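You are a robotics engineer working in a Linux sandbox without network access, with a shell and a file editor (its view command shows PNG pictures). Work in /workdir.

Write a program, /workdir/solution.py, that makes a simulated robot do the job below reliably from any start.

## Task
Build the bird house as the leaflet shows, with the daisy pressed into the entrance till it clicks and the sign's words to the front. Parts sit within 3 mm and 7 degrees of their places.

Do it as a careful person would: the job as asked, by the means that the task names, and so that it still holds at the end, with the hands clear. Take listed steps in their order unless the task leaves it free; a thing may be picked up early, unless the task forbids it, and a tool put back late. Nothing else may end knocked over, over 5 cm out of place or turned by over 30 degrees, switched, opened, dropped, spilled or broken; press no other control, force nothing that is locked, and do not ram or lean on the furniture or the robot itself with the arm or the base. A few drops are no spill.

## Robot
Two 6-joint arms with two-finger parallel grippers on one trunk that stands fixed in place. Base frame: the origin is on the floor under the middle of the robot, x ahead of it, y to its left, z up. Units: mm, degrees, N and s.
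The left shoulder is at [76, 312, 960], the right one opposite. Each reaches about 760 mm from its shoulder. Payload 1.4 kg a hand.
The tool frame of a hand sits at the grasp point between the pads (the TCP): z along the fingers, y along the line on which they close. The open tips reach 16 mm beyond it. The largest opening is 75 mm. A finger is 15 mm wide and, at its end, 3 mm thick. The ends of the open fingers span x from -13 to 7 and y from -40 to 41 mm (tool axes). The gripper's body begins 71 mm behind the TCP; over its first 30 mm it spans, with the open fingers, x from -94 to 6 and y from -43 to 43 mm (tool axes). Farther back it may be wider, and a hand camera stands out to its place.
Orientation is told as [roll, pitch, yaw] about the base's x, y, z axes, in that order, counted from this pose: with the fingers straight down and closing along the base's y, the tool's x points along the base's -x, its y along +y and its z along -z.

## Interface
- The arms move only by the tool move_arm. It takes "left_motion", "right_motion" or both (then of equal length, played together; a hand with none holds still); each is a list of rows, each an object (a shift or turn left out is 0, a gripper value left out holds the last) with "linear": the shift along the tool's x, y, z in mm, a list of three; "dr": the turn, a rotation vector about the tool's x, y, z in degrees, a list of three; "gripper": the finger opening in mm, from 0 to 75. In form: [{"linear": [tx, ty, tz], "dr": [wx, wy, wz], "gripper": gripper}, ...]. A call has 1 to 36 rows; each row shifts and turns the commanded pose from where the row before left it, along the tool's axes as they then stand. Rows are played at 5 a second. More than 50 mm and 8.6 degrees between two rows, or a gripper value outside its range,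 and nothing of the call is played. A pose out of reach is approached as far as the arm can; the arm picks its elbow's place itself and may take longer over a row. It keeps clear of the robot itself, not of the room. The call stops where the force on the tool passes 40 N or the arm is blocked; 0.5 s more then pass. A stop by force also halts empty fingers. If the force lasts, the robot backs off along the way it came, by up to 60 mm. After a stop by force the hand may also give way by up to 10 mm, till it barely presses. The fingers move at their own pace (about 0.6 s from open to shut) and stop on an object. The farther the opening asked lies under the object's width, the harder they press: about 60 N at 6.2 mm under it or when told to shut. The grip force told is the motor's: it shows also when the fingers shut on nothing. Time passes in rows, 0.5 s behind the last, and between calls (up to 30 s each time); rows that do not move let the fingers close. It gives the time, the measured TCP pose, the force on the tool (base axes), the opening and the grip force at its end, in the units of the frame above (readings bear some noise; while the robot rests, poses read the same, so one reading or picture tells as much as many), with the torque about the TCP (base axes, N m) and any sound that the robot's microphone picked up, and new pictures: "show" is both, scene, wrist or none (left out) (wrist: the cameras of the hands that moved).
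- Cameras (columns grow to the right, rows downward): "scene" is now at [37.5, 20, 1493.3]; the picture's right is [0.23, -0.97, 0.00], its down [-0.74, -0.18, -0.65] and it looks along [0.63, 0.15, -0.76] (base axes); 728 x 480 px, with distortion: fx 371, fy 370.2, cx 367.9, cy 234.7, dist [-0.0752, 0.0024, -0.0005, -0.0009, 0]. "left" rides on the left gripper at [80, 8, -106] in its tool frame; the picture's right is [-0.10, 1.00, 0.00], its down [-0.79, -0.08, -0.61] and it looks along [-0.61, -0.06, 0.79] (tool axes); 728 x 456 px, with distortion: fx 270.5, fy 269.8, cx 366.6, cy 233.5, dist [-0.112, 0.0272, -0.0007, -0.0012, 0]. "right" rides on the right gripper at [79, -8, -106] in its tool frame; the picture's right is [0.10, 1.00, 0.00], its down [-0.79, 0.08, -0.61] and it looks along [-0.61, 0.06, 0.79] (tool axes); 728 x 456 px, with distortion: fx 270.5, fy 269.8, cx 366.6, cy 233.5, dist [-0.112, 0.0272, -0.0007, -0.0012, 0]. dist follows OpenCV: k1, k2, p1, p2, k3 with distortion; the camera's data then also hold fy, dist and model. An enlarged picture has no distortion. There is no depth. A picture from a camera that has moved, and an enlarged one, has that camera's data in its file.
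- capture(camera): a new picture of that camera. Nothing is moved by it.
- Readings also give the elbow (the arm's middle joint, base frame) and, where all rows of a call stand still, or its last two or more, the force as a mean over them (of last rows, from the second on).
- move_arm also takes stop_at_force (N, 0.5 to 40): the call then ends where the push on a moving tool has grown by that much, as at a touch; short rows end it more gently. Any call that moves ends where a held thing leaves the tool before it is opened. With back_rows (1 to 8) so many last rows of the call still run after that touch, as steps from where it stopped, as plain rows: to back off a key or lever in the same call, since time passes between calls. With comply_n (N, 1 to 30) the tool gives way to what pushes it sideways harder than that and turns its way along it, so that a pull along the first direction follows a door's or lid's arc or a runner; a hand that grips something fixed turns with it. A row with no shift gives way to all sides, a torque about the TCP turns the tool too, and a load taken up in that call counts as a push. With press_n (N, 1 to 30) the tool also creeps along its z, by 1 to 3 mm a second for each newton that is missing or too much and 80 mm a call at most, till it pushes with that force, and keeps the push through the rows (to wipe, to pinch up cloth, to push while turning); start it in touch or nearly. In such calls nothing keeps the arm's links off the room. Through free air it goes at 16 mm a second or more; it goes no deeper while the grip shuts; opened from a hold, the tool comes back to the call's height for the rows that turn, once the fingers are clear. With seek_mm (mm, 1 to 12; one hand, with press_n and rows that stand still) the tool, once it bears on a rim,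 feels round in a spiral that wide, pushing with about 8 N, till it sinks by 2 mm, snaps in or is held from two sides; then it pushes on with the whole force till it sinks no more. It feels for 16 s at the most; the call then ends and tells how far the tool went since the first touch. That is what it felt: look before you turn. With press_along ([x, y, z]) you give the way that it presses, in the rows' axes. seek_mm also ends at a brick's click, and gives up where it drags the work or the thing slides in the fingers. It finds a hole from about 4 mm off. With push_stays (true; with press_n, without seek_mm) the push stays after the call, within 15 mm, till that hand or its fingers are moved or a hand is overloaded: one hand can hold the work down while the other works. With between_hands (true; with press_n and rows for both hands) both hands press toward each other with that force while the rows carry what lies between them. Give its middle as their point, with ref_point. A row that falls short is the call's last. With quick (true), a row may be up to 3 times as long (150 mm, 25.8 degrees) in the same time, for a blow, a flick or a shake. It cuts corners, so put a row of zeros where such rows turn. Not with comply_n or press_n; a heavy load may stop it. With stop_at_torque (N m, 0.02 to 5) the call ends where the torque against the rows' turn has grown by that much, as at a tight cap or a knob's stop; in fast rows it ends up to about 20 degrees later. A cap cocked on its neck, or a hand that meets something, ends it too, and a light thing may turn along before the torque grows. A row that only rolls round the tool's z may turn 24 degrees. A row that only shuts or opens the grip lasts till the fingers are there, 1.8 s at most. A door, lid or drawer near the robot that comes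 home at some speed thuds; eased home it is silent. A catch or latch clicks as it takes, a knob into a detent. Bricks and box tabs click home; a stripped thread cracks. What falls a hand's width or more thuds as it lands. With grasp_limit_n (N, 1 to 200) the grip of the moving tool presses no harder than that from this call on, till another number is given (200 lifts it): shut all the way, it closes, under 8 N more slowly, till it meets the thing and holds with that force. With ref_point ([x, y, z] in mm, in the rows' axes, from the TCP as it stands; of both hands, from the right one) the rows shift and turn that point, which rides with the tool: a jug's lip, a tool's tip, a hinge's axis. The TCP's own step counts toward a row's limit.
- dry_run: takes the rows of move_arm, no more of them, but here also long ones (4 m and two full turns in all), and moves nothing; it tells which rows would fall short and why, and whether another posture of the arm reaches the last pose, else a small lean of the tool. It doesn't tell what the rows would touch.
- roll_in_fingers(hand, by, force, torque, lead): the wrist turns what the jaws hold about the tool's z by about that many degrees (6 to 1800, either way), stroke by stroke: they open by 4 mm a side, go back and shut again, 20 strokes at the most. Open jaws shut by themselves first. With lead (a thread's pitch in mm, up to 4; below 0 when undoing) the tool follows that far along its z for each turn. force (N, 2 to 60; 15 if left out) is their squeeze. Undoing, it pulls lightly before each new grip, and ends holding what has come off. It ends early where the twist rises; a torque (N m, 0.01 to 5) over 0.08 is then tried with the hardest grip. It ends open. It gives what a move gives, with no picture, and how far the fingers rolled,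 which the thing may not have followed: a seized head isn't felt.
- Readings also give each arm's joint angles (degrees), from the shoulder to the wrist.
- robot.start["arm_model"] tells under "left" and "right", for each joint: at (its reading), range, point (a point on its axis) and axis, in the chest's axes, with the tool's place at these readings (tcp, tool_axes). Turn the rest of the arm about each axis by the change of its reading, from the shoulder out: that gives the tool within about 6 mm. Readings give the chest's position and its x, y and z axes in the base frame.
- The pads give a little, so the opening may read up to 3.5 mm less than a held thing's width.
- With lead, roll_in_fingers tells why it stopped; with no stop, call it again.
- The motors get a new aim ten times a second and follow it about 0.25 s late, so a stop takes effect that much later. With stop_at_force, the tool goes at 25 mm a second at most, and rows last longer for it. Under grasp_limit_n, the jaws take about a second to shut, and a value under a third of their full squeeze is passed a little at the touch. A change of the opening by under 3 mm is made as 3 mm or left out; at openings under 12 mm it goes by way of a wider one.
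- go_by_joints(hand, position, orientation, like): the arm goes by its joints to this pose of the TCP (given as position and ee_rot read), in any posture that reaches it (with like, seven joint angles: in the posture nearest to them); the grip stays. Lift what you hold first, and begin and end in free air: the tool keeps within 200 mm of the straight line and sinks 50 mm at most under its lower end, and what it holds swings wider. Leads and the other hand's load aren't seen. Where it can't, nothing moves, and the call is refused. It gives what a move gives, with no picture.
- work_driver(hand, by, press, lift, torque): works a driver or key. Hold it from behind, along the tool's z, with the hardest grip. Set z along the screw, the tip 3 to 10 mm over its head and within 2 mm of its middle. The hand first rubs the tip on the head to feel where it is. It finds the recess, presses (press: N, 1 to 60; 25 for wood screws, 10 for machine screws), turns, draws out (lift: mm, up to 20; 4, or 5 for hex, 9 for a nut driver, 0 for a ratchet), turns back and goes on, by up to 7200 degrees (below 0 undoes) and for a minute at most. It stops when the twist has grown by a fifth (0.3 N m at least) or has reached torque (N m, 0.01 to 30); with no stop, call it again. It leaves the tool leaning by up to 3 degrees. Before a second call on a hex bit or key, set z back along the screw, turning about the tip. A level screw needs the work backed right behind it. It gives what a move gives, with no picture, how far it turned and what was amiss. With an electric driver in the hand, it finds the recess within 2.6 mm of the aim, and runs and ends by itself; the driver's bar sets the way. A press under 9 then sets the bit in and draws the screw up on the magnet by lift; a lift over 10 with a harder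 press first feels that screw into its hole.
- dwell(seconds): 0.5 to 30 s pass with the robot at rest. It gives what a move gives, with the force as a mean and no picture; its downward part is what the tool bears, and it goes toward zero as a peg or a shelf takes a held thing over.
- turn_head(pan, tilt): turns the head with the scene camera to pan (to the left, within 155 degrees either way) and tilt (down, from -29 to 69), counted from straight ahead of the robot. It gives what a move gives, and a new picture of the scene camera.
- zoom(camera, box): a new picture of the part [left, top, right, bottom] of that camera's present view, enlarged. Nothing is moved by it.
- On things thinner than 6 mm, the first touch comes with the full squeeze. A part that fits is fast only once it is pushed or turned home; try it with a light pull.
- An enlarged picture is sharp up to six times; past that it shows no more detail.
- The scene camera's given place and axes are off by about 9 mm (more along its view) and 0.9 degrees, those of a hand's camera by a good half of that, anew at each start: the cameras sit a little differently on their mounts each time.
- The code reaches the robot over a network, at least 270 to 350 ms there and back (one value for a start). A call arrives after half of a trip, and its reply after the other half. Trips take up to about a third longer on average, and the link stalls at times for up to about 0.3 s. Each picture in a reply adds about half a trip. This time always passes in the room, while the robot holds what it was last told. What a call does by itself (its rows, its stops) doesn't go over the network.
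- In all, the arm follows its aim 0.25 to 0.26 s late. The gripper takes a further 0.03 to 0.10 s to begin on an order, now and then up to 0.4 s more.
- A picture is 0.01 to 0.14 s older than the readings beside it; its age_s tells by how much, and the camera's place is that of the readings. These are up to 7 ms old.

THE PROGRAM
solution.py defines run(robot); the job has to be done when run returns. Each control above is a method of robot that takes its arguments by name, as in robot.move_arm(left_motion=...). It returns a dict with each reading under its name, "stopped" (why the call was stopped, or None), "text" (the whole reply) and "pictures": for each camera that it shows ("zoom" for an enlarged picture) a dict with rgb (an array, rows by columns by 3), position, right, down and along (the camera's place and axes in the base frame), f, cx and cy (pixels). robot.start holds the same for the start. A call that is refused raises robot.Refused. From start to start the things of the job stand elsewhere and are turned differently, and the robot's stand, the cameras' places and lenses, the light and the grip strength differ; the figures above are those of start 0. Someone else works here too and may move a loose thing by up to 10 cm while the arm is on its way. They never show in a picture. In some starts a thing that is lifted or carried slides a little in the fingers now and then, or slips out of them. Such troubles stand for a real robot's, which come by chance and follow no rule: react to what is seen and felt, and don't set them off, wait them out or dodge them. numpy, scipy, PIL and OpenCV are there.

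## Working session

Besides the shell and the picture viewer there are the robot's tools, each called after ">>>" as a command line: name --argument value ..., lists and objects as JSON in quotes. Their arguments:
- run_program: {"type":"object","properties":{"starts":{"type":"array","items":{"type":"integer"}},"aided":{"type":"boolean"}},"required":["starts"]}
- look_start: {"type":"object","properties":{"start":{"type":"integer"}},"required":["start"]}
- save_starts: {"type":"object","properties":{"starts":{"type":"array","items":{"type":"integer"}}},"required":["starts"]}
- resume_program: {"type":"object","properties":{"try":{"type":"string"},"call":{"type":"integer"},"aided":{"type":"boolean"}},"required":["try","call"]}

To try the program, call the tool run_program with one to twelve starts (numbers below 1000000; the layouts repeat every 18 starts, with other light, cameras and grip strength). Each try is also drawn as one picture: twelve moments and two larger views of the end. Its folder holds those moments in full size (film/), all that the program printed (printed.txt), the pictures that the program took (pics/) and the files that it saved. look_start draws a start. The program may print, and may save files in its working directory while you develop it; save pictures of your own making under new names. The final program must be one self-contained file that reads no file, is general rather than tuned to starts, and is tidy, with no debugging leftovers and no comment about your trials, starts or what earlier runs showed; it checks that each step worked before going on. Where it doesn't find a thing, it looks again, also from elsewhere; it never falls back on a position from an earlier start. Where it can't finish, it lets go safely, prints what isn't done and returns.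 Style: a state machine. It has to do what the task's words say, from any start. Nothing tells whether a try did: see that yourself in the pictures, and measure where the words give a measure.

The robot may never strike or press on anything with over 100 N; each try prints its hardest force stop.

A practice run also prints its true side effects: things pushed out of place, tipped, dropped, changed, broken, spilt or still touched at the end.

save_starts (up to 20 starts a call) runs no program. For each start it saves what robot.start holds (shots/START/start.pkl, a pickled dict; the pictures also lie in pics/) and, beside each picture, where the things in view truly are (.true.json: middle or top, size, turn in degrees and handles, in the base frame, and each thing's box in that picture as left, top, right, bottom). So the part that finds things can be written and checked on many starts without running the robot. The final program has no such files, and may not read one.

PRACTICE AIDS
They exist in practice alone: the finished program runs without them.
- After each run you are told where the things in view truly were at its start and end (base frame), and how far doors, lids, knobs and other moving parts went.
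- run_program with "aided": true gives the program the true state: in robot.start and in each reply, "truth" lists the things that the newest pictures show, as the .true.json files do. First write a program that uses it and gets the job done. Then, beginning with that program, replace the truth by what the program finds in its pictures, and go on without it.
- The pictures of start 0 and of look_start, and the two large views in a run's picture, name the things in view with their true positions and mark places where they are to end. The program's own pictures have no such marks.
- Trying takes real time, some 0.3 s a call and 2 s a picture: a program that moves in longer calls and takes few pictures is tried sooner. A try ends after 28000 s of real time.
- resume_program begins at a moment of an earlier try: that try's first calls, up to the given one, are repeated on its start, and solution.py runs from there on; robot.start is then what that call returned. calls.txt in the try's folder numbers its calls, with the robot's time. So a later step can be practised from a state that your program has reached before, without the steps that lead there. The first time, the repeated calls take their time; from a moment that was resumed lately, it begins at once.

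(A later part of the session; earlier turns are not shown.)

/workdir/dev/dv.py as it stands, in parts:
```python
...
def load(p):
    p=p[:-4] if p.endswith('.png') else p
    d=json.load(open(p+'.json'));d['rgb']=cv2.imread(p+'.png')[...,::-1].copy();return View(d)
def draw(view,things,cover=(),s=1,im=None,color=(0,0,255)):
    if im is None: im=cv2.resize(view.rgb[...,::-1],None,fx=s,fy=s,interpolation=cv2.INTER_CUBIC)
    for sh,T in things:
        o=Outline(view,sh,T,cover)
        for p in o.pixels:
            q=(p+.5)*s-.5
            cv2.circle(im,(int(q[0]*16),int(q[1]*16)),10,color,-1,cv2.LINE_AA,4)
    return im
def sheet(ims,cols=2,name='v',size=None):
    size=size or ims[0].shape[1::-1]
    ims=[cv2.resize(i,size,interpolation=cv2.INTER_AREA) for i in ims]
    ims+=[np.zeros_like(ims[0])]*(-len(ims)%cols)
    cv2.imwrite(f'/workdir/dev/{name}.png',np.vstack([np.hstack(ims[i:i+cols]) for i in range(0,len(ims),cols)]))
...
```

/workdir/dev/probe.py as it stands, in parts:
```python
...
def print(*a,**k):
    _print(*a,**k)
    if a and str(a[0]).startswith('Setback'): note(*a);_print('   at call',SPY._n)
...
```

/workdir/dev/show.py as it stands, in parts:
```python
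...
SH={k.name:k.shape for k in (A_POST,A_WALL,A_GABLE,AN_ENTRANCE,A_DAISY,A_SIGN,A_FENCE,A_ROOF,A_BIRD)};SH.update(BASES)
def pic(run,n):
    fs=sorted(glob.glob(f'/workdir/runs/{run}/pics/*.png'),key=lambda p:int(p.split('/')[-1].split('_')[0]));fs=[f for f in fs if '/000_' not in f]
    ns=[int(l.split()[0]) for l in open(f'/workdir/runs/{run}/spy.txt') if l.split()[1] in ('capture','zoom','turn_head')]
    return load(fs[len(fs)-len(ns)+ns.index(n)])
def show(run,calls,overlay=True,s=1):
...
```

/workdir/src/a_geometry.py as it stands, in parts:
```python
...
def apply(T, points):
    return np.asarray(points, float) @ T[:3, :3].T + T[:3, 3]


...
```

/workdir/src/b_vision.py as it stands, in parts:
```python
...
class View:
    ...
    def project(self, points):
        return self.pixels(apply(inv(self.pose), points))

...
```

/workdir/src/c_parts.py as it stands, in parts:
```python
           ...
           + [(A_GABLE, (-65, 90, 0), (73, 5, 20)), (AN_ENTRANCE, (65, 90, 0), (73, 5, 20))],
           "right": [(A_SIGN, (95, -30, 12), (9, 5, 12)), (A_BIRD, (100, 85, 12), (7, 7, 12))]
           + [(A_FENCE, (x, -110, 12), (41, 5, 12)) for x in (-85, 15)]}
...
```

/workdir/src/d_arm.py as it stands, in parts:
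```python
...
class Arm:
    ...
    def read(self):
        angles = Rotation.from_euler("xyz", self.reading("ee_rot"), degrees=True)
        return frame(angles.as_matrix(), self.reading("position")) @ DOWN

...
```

View /workdir/dev/v.png

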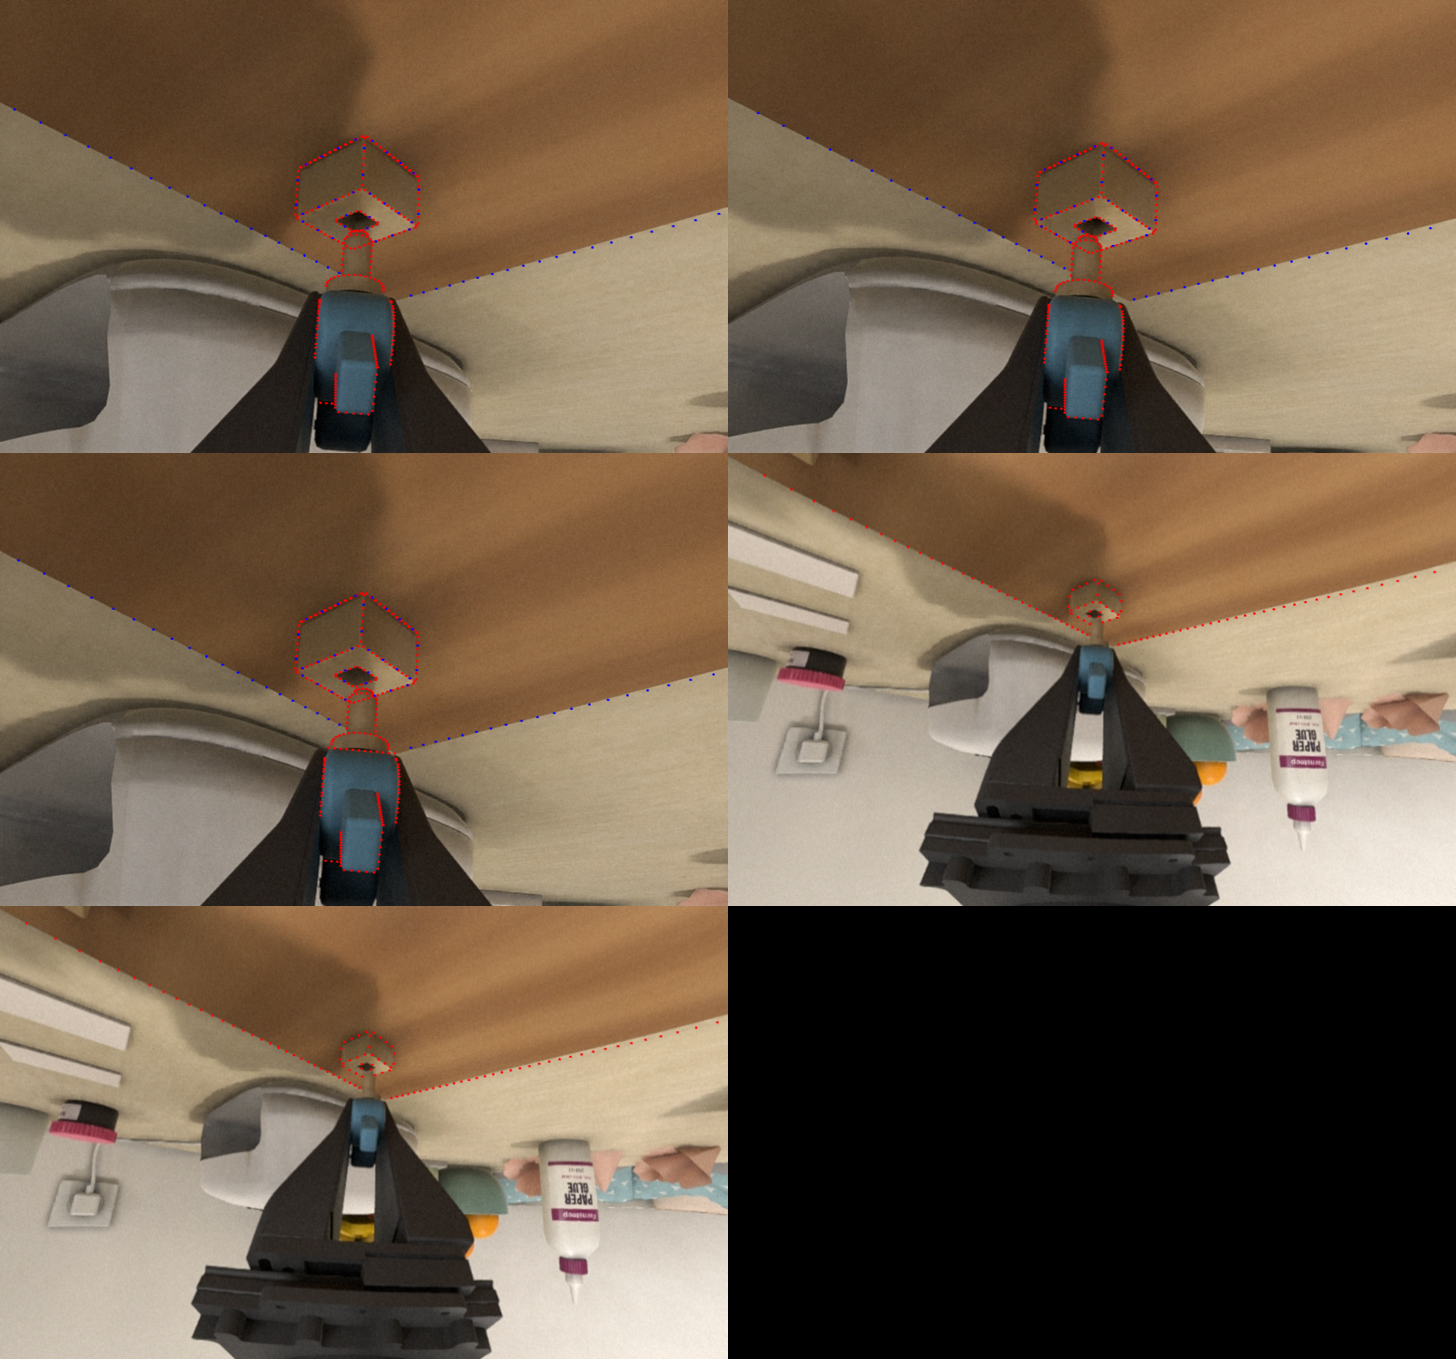

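```bash
cd /workdir && sed -i 's/(A_BIRD, (100, 85, 12), (7, 7, 12))/(A_BIRD, (100, 85, 12), (6.4, 6.4, 12))/' src/c_parts.py && export OMP_NUM_THREADS=1 && awk '$1>=490 && $1<=530' runs/024_start3/vision.txt | cut -c1-170; awk '$1>=637 && $1<=680' runs/024_start2/vision.txt | cut -c1-170; python - <<'E'
exec(open('/workdir/dev/show.py').read().split("if __"+"name")[0])
ims=show('024_start3',[492,500,501],False)+show('024_start2',[639,646,647],False)
sheet(ims,3,size=(728,456))
E
```

```text
490 post sup=0.83 n=80 d=[ 0.43  0.1  -0.03 -0.23  0.63  2.45] at=[384.7  59.  765.2] yaw=-85.5 up=1.00
490 post sup=0.84 n=79 d=[-0.08  0.06 -0.14  0.15  0.02  0.87] at=[471.7 -21.8 765.4] yaw=1.8 up=1.00
490 post sup=0.88 n=76 d=[-0.02  0.23 -0.02 -0.06  0.35  1.46] at=[468.3  62.  765.3] yaw=2.6 up=1.00
490 post sup=0.89 n=88 d=[ 0.21 -0.29  0.07  0.55 -0.02 -2.46] at=[387.3 -24.9 765.7] yaw=-0.4 up=1.00
490 side wall sup=0.89 n=30 d=[-0.04 -0.33  0.01  0.02 -0.02  0.07] at=[429.4 -23.7 766.1] yaw=2.0 up=1.00
490 side wall sup=0.90 n=31 d=[-0.    0.44  0.03  0.53  0.31  0.28] at=[426.3  61.  766. ] yaw=2.4 up=1.00
490 plain gable sup=0.68 n=37 d=[-0.2   0.22 -0.18  0.3  -0.18 -0.11] at=[469.9  19.8 765.9] yaw=91.5 up=1.00
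490 entrance gable sup=0.44 n=47 d=[-0.01  0.99  0.32  0.96  0.25 -0.44] at=[386.4  17.1 766.4] yaw=-88.2 up=1.00
490 daisy sup=0.85 n=261 d=[-1.1  -0.25 -1.27  0.42  0.36 -0.48] at=[384.4  17.3 849.9] yaw=92.0 up=0.00
493 right sup=0.54 n=116 d=[ 2.56 -3.77 -0.35  0.11  0.28 -0.75] at=[ 334.5 -271.1  755.7] yaw=-96.9 up=1.00
493 sign sup=0.73 n=143 d=[ 1.19 -0.68 -0.71 -1.39 -0.73  0.68] at=[ 292.7 -364.3  766.3] yaw=-95.7 up=1.00
501 sign sup=0.58 n=170 d=[-0.95 -0.01 -0.51 -0.14  0.3   0.12] at=[354.3  91.1 823. ] yaw=-87.7 up=1.00
501 sign sup=0.80 n=162 d=[ 4.48 -0.37  1.5  -0.09 -0.88  0.12] at=[353.8  97.2 816.9] yaw=-87.7 up=1.00
505 plate sup=0.99 n=158 d=[-0.    0.   -0.01 -0.    0.    0.  ] at=[406.   17.7 766. ] yaw=-87.9 up=1.00
505 left sup=0.85 n=245 d=[-0.01 -0.02  0.03 -0.    0.   -0.01] at=[316.3 306.  756. ] yaw=-92.2 up=1.00
505 right sup=0.84 n=125 d=[ 0.17 -0.17  0.02  0.   -0.   -0.03] at=[ 338.4 -269.1  756. ] yaw=-96.1 up=1.00
506 post sup=0.83 n=80 d=[ 0.44  0.1  -0.02 -0.22  0.63  2.44] at=[384.7  59.  765.2] yaw=-85.5 up=1.00
506 post sup=0.83 n=79 d=[-0.07  0.02 -0.14  0.14  0.01  0.87] at=[471.7 -21.8 765.4] yaw=1.8 up=1.00
506 post sup=0.88 n=76 d=[-0.02  0.24 -0.02 -0.04  0.35  1.42] at=[468.3  62.  765.2] yaw=2.6 up=1.00
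506 post sup=0.89 n=88 d=[ 0.19 -0.28  0.06  0.56  0.   -2.43] at=[387.3 -24.9 765.7] yaw=-0.4 up=1.00
506 side wall sup=0.89 n=30 d=[-0.04 -0.34  0.01  0.01 -0.02  0.07] at=[429.4 -23.7 766.1] yaw=2.0 up=1.00
506 side wall sup=0.90 n=31 d=[0.   0.47 0.03 0.55 0.31 0.27] at=[426.3  61.1 766. ] yaw=2.4 up=1.00
506 plain gable sup=0.68 n=37 d=[-0.22  0.22 -0.17  0.3  -0.17 -0.14] at=[469.9  19.7 765.9] yaw=91.4 up=1.00
506 entrance gable sup=0.43 n=46 d=[-0.07  1.    0.31  0.93  0.25 -0.46] at=[386.4  17.2 766.4] yaw=-88.2 up=1.00
506 daisy sup=0.82 n=261 d=[-1.11 -0.22 -1.3   0.45  0.35 -0.5 ] at=[384.5  17.3 849.9] yaw=92.0 up=0.00
509 sign sup=0.67 n=167 d=[0.15 0.03 0.25 0.01 0.03 0.13] at=[ 296.8 -358.   824.3] yaw=84.1 up=1.00
509 sign sup=0.63 n=87 d=[-1.25 -0.06 -0.81 -0.56  0.85  0.24] at=[ 294.9 -376.4  841.6] yaw=84.3 up=0.91
509 right sup=0.47 n=79 d=[-1.04 -3.66 -0.68 -0.4  -0.22  0.71] at=[ 334.9 -267.7  755.3] yaw=-95.4 up=1.00
513 sign sup=0.72 n=179 d=[ 0.45  0.02  0.44  0.07 -0.07 -0.22] at=[ 298.9 -358.3  790.2] yaw=84.1 up=1.00
513 sign sup=0.56 n=122 d=[ 3.89 -0.08 -1.62 -0.51 -3.97  0.31] at=[ 297.6 -372.5  804.7] yaw=84.8 up=0.94
513 right sup=0.52 n=72 d=[-1.5  -3.29 -0.02  0.02 -0.01  0.26] at=[ 331.7 -265.9  755.3] yaw=-95.2 up=1.00
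517 sign sup=0.74 n=182 d=[ 0.44 -0.05  0.54 -0.02 -0.   -0.37] at=[ 292.2 -358.1  782.1] yaw=84.8 up=1.00
517 sign sup=0.61 n=115 d=[-0.25 -0.02 -1.85 -0.42 -0.34  0.13] at=[ 290.8 -376.1  798. ] yaw=85.6 up=0.91
517 right sup=0.57 n=71 d=[-0.09 -0.55  0.33 -0.05  0.11 -0.1 ] at=[ 331.2 -265.7  755.7] yaw=-95.3 up=1.00
527 right sup=0.52 n=75 d=[-1.96 -3.13  0.09 -0.28 -0.13  0.83] at=[ 335.5 -266.8  756.1] yaw=-95.3 up=1.00
527 sign sup=0.41 n=207 d=[ 0.    1.38  0.01 -1.8   0.62  1.41] at=[ 295.5 -358.5  768.5] yaw=86.1 up=1.00
530 right sup=0.51 n=81 d=[-0.55 -2.95  1.4  -0.18 -0.06  0.74] at=[ 335.5 -268.3  757.4] yaw=-95.4 up=1.00
530 sign sup=0.39 n=212 d=[ 0.02  1.28 -0.04 -1.73 -0.47  2.  ] at=[ 295.5 -359.9  769.6] yaw=86.6 up=1.00
637 post sup=0.89 n=116 d=[ 0.38 -0.07  0.01  0.12 -0.   -0.62] at=[449.1  44.3 765.1] yaw=85.9 up=1.00
637 post sup=0.79 n=97 d=[-0.01  0.62  0.01  0.06  0.36 -0.34] at=[532.7  42.6 765.6] yaw=-1.5 up=1.00
637 post sup=0.89 n=52 d=[ 0.02  0.1  -0.   -0.15  0.46  0.27] at=[535.  126.6 765.5] yaw=-1.3 up=1.00
637 post sup=0.92 n=86 d=[ 0.04  0.28  0.02 -0.11  0.35  0.1 ] at=[451.3 128.7 765. ] yaw=-1.7 up=1.00
637 side wall sup=0.87 n=31 d=[-0.19  0.11 -0.05 -0.05 -0.07 -0.34] at=[490.5  43.3 766. ] yaw=-1.2 up=1.00
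637 side wall sup=0.86 n=19 d=[ 0.13  0.    0.05  0.03 -0.03  0.56] at=[493.4 127.2 766.3] yaw=-1.7 up=1.00
637 plain gable sup=0.67 n=37 d=[ 0.11  0.1  -0.03  0.03  0.02 -0.22] at=[533.5  84.7 765.8] yaw=87.8 up=1.00
637 entrance gable sup=0.79 n=48 d=[ 0.3   0.27  0.1  -0.29  0.36  0.03] at=[450.5  86.7 766.2] yaw=-91.8 up=1.00
637 daisy sup=0.89 n=270 d=[-0.8   0.17  0.19 -0.66  0.9   0.27] at=[448.4  86.8 849.9] yaw=88.6 up=-0.01
637 sign sup=0.88 n=163 d=[-0.11  0.57 -0.    1.48 -0.14 -0.75] at=[426.7 160.1 766.2] yaw=-91.9 up=1.00
637 fence sup=0.77 n=219 d=[-0.04 -0.21  0.05 -0.02  0.14 -0.22] at=[403.5 147.8 766. ] yaw=88.2 up=1.00
640 right sup=0.57 n=92 d=[ 1.1  -5.25 -3.56 -0.02 -0.22  1.18] at=[ 528.  -205.2  752.4] yaw=-91.6 up=1.00
640 fence sup=0.65 n=95 d=[-0.81 -0.56  0.06  0.53  0.16  0.09] at=[ 417.9 -219.9  764.5] yaw=88.7 up=1.00
647 fence sup=0.44 n=154 d=[-0.29 -0.49 -0.86 -0.06 -0.01  0.43] at=[398.4  27.5 823.1] yaw=89.1 up=1.00
647 fence sup=0.55 n=193 d=[-1.4  -0.06 -0.2   0.03 -0.64 -0.42] at=[398.3  40.9 815. ] yaw=88.2 up=0.98
651 plate sup=0.97 n=135 d=[ 0.   -0.    0.01  0.    0.    0.01] at=[470.   85.9 766. ] yaw=-91.5 up=1.00
651 left sup=0.84 n=259 d=[ 0.03  0.   -0.   -0.    0.    0.04] at=[536.8 379.6 756. ] yaw=-90.2 up=1.00
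651 right sup=0.84 n=147 d=[ 0.05  0.08  0.    0.   -0.    0.02] at=[ 533.4 -204.4  756. ] yaw=-92.7 up=1.00
652 post sup=0.89 n=116 d=[ 0.39 -0.06  0.    0.13 -0.01 -0.64] at=[449.1  44.4 765.1] yaw=85.9 up=1.00
652 post sup=0.82 n=97 d=[-0.01  0.63  0.    0.08  0.36 -0.32] at=[532.7  42.6 765.6] yaw=-1.5 up=1.00
652 post sup=0.89 n=52 d=[ 0.02  0.12  0.   -0.12  0.46  0.19] at=[535.  126.6 765.5] yaw=-1.3 up=1.00
652 post sup=0.92 n=86 d=[ 0.03  0.28  0.01 -0.12  0.36  0.14] at=[451.3 128.7 765. ] yaw=-1.7 up=1.00
652 side wall sup=0.88 n=31 d=[-0.23  0.13 -0.06 -0.04 -0.05 -0.36] at=[490.5  43.3 766. ] yaw=-1.2 up=1.00
652 side wall sup=0.86 n=19 d=[ 0.12  0.    0.05  0.02 -0.01  0.56] at=[493.4 127.2 766.3] yaw=-1.7 up=1.00
652 plain gable sup=0.65 n=39 d=[ 0.11  0.    0.02 -0.01  0.02 -0.29] at=[533.5  84.7 765.8] yaw=87.7 up=1.00
652 entrance gable sup=0.79 n=48 d=[ 0.22  0.24  0.1  -0.3   0.41  0.01] at=[450.5  86.8 766.2] yaw=-91.8 up=1.00
652 daisy sup=0.90 n=270 d=[-0.81  0.16  0.18 -0.69  0.91  0.29] at=[448.4  86.7 849.9] yaw=88.6 up=-0.01
652 sign sup=0.86 n=163 d=[-0.09  0.57  0.01  1.48 -0.21 -0.7 ] at=[426.7 160.  766.2] yaw=-91.9 up=1.00
652 fence sup=0.76 n=219 d=[-0.05 -0.22  0.07 -0.03  0.17 -0.25] at=[403.5 147.8 766. ] yaw=88.2 up=1.00
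656 fence sup=0.48 n=185 d=[ 0.25 -0.28  0.57 -0.28  0.02  0.03] at=[398.6  26.2 823.9] yaw=88.1 up=1.00
656 fence sup=0.53 n=160 d=[ 1.34 -0.52  1.39 -0.38 -1.61  0.73] at=[399.1  35.1 818.5] yaw=88.7 up=1.00
656 plate sup=0.90 n=220 d=[-4.66 -4.07 -1.65 -0.34  0.46  0.31] at=[466.   90.6 764.3] yaw=-91.2 up=1.00
660 fence sup=0.56 n=193 d=[ 0.04  0.37  0.53 -0.14 -0.04  0.23] at=[400.2  31.2 786. ] yaw=89.0 up=1.00
660 fence sup=0.53 n=199 d=[-2.4   0.41  1.29  0.07 -0.59  0.41] at=[400.2  29.7 768.3] yaw=89.0 up=0.92
660 plate sup=0.90 n=200 d=[ 0.66  0.55 -0.29 -0.09 -0.18 -0.08] at=[469.5  86.5 764.6] yaw=-91.5 up=1.00
664 fence sup=0.52 n=193 d=[-0.02  0.46  0.53 -0.   -0.04  0.14] at=[399.9  30.3 780.7] yaw=88.6 up=1.00
664 fence sup=0.52 n=188 d=[-1.72  0.03  3.26 -0.06  0.26  0.2 ] at=[400.   23.8 756.8] yaw=88.9 up=0.91
664 plate sup=0.86 n=196 d=[ 0.33 -0.24 -0.7  -0.14  0.    0.06] at=[469.3  86.2 763.9] yaw=-91.5 up=1.00
668 fence sup=0.50 n=193 d=[-0.16  0.28  0.35 -0.05 -0.2   0.1 ] at=[399.2  26.7 778.2] yaw=88.5 up=1.00
668 fence sup=0.59 n=180 d=[-0.88  0.26 -2.71 -0.3  -1.94  0.25] at=[399.2  26.  775.2] yaw=88.6 up=1.00
668 plate sup=0.88 n=192 d=[ 1.32  0.86 -0.04 -0.02 -0.07 -0.11] at=[470.1  84.8 763.9] yaw=-91.6 up=1.00
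672 fence sup=0.61 n=211 d=[-0.19  0.1   0.09  0.01 -0.01  0.23] at=[401.8  25.7 778.1] yaw=88.5 up=1.00
672 fence sup=0.50 n=198 d=[ 4.76  0.07 -0.29  0.06 -2.19 -0.18] at=[401.6  23.4 759. ] yaw=88.1 up=0.99
672 plate sup=0.90 n=177 d=[-1.9  -1.54  0.04  0.05  0.02  0.17] at=[468.6  86.8 763.9] yaw=-91.4 up=1.00
676 fence sup=0.59 n=208 d=[-0.07  0.14  0.1  -0.11 -0.12  0.31] at=[398.4  29.  780.7] yaw=88.8 up=1.00
676 fence sup=0.62 n=195 d=[ 4.51  0.32  1.53  0.2  -3.71 -0.44] at=[398.6  46.8 781.7] yaw=87.9 up=0.88
676 plate sup=0.89 n=185 d=[-0.48 -0.4   0.85  0.03  0.06  0.05] at=[468.2  87.3 764.8] yaw=-91.4 up=1.00
```

View /workdir/dev/v.png

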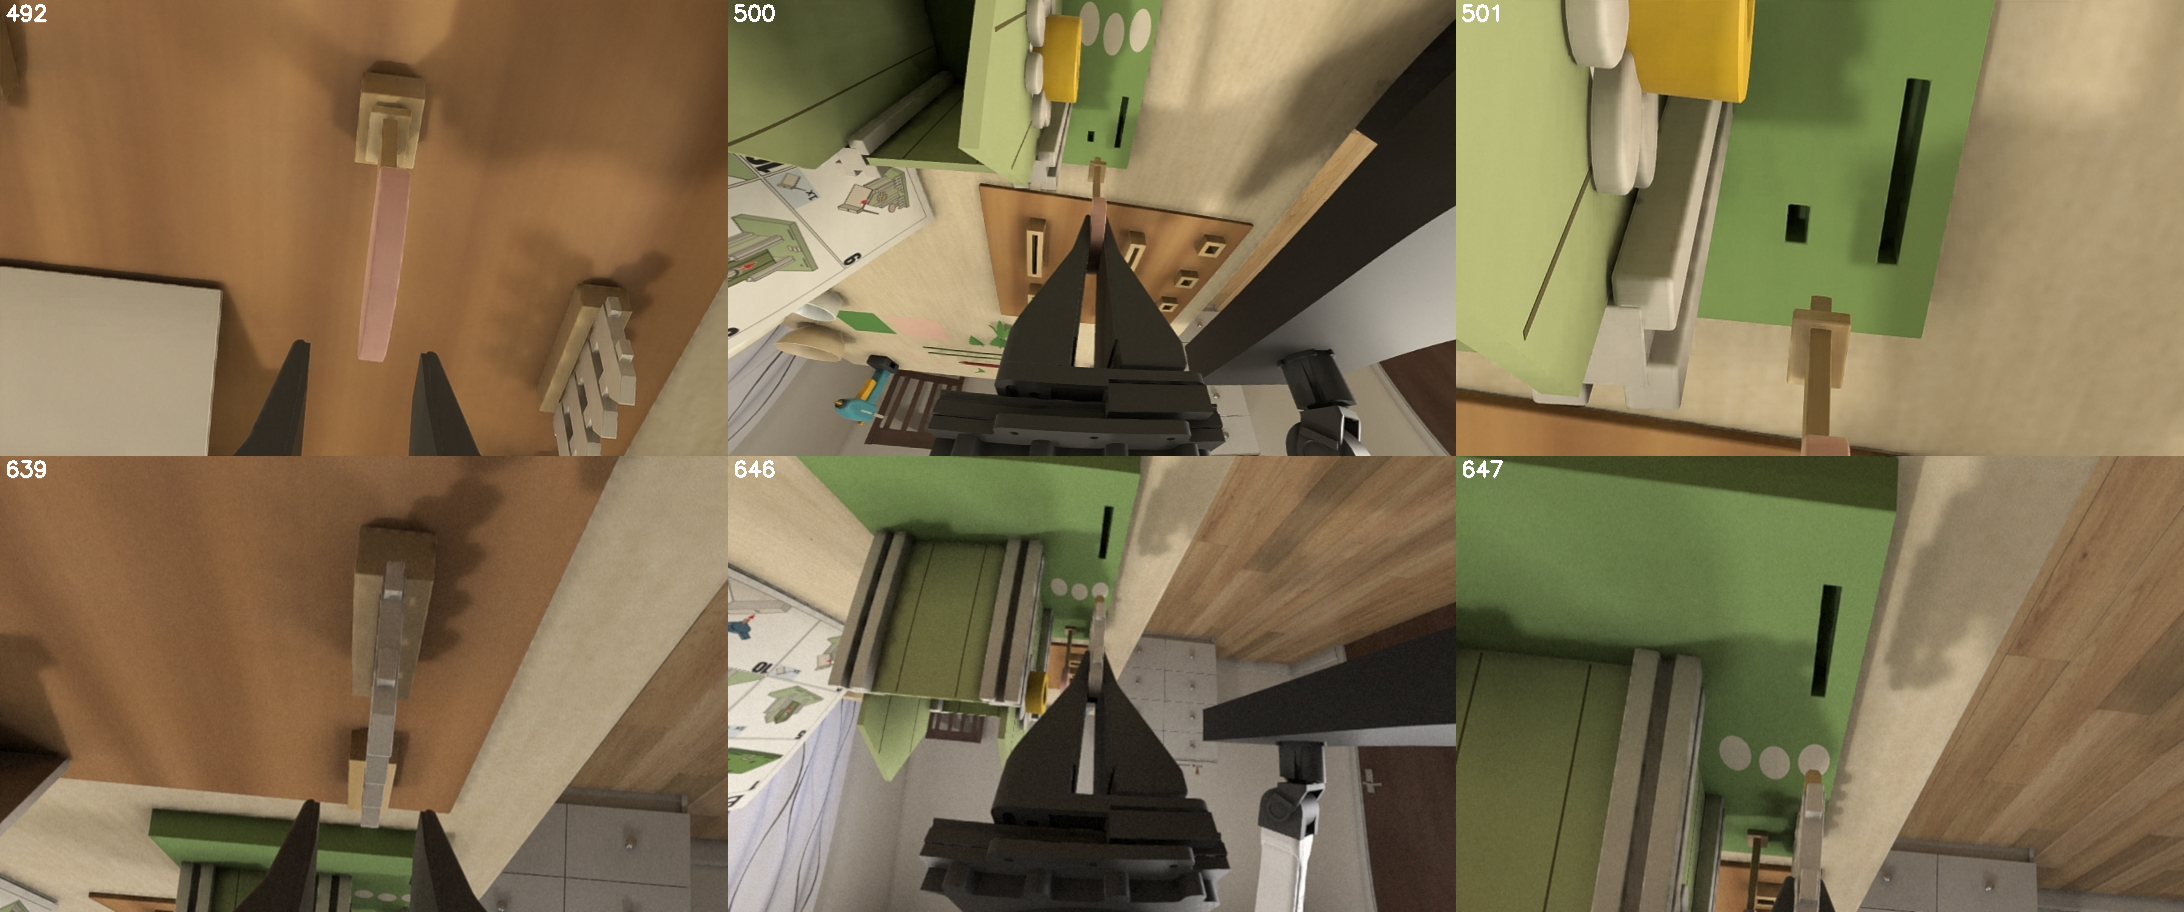

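```bash
cd /workdir && export OMP_NUM_THREADS=1 && python - <<'E'
exec(open('/workdir/dev/show.py').read().split("if __"+"name")[0])
def crop(run,c,name,k=0,s=3,at=None,view=None):
    L=pickle.load(open(f'runs/{run}/log.pkl','rb'));e=[e for e in L if e[1]==name and any(n==c for n,_ in e[2])][k]
    v=pic(run,c);v.pose=[p for n,p in e[2] if n==c][0];v.rgb=np.uint8(255*(v.rgb/255)**.7)
    im=draw(v,[(SH[name],e[4])],s=s);p=(v.project(apply(e[4],[at if at is not None else SH[name].middle]))[0]*s).astype(int).clip(260,(728*s-260,456*s-260))
    return im[p[1]-260:p[1]+260,p[0]-260:p[0]+260]
ims=[crop('024_start3',501,'sign',0,at=(0,0,15)),crop('024_start3',501,'sign',1,at=(0,0,15)),crop('024_start3',492,'sign',at=(0,0,15)),crop('024_start3',517,'sign',at=(0,0,15))]
for run in('024_start0','024_start1','024_start2'):
    L=pickle.load(open(f'runs/{run}/log.pkl','rb'))
    print(run,[(e[0],round(float(e[5]),2)) for e in L if e[1]=='sign' and len(e[2])==2])
    print(run,[(e[0],round(float(e[5]),2)) for e in L if e[1]=='fence' and len(e[2])==2])
    es=[e for e in L if e[1]=='sign' and len(e[2])==2]
    ims.append(crop(run,es[1][2][1][0],'sign',at=(0,0,10)))
ims.append(crop('024_start2',672,'fence',at=(0,0,0)))
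sheet(ims,4)
E
for r in 0 1 2 3; do awk '/^# steady/{print $3,$4,g} {for(i=1;i<=NF;i++) if($i~/^gap=/) g=$i; for(i=1;i<=NF;i++) if($i~/^r=/) g=$i$(i+1)$(i+2)" "g}' runs/024_start$r/spy.txt | cut -c1-60| tr '\n' ';'; echo; done
```

```text
024_start0 [(490, 0.87), (494, 0.9), (498, 0.89), (502, 0.89), (512, 0.91)]
024_start0 [(528, 0.67), (528, 0.67), (532, 0.72), (532, 0.72), (536, 0.71), (536, 0.71), (546, 0.66), (568, 0.54), (568, 0.43), (572, 0.64), (572, 0.56), (576, 0.6), (576, 0.63), (581, 0.63), (581, 0.59), (591, 0.71)]
024_start1 [(513, 0.88), (517, 0.9), (521, 0.92), (525, 0.89), (535, 0.92)]
024_start1 [(550, 0.68), (550, 0.7), (554, 0.64), (554, 0.58), (558, 0.67), (558, 0.71), (562, 0.68), (562, 0.75), (572, 0.76), (593, 0.77), (597, 0.77), (601, 0.77), (606, 0.77), (616, 0.81), (636, 0.67), (636, 0.5), (640, 0.71), (640, 0.7), (644, 0.72), (644, 0.73), (649, 0.7), (649, 0.7), (653, 0.71), (653, 0.72), (657, 0.7), (657, 0.7), (662, 0.71), (662, 0.73), (672, 0.78)]
024_start2 [(557, 0.81), (561, 0.82), (565, 0.81), (569, 0.81), (574, 0.77), (578, 0.8), (582, 0.81), (593, 0.87)]
024_start2 [(614, 0.78), (618, 0.77), (622, 0.79), (632, 0.74), (647, 0.44), (647, 0.55), (656, 0.48), (656, 0.53), (660, 0.56), (660, 0.53), (664, 0.52), (664, 0.52), (668, 0.5), (668, 0.59), (672, 0.61), (672, 0.5), (676, 0.59), (676, 0.62), (687, 0.65)]
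post 3 r=[1.6,-20.7,-6.8] gap=19.2;post 0 r=[2.2,-30.4,-6.8] gap=19.2;post 1 r=[2.3,-29.9,-7.4] gap=19.2;post 2 r=[2.2,-29.3,-7.1] gap=19.2;side wall r=[-0.4,-31.9,83.4] gap=3.1;side wall r=[0.3,-31.9,83.3] gap=3.1;plain gable r=[1.7,-28.9,-6.6] gap=69.7;entrance gable r=[1.6,-29.9,-6.6] gap=69.7;daisy 8 r=[1.9,10.8,116.9] gap=26.8;sign 9 r=[-0.3,-49.8,2.9] gap=46.5;fence 10 r=[-1.0,-40.2,2.5] gap=62.7;fence 11 r=[1.1,-39.4,90.8] gap=4.2;roof 12 r=[-1.9,-37.6,2.6] gap=13.3;
post 3 r=[4.5,-20.7,-88.3] gap=19.4;post 0 r=[3.5,-18.7,-87.8] gap=19.4;post 1 r=[-4.3,-21.9,94.3] gap=19.4;post 2 r=[-4.7,-31.9,95.6] gap=19.1;side wall r=[3.1,-28.4,-88.7] gap=3.2;side wall r=[-5.0,-32.2,95.4] gap=3.2;plain gable r=[1.6,-34.0,2.4] gap=69.8;entrance gable r=[3.3,-28.5,-89.0] gap=3.2;daisy 8 r=[1.6,11.2,87.1] gap=28.8;sign 9 r=[1.7,-49.7,-1.1] gap=46.4;fence None r=[2.6,-28.8,89.0] gap=4.3;fence 10 r=[-5.7,-38.1,5.9] gap=62.6;fence 11 r=[3.1,-29.7,89.0] gap=4.3;roof 12 r=[-0.2,-37.7,0.3] gap=13.3;
post 2 r=[0.9,-31.4,-1.9] gap=19.3;post 0 r=[1.6,-31.5,-2.0] gap=19.3;post 1 r=[1.9,-31.2,-2.3] gap=19.3;post 3 r=[2.0,-31.1,-2.6] gap=19.3;side wall r=[-0.2,-30.7,89.2] gap=3.1;side wall r=[-0.2,-30.7,89.0] gap=3.1;plain gable r=[2.0,-40.7,-1.4] gap=69.7;entrance gable r=[1.4,-31.3,-1.6] gap=69.7;daisy 8 r=[0.8,8.8,101.6] gap=28.1;sign 9 r=[-1.3,-52.2,0.8] gap=46.4;fence 10 r=[-0.4,-41.7,-2.4] gap=62.6;fence 11 r=[-2.0,-40.9,91.0] gap=4.1;fence 11 r=[1.1,-0.7,-53.5] gap=4.1;roof 12 r=[-1.9,-49.3,0.4] gap=13.3;bird None r=[-1.4,-41.5,-21.8] gap=13.1;bird None r=[1.0,-1.0,-54.9] gap=13.0;bird None r=[1.4,-1.0,-54.9] gap=13.0;
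post 3 r=[-1.7,-21.1,-91.8] gap=19.2;post 0 r=[-1.1,-20.4,-90.3] gap=19.2;post 1 r=[0.0,-19.1,89.1] gap=19.2;post 2 r=[-0.6,-19.7,87.0] gap=19.2;side wall r=[-1.8,-30.9,-90.6] gap=2.9;side wall r=[-0.1,-29.2,88.5] gap=2.9;plain gable r=[-1.2,-29.3,-1.2] gap=69.4;entrance gable r=[-2.1,-31.0,-90.6] gap=2.9;daisy 8 r=[1.0,19.2,78.2] gap=28.8;sign 9 r=[0.4,-10.4,85.1] gap=5.1;sign None r=[1.1,-1.0,-53.9] gap=5.1;
```

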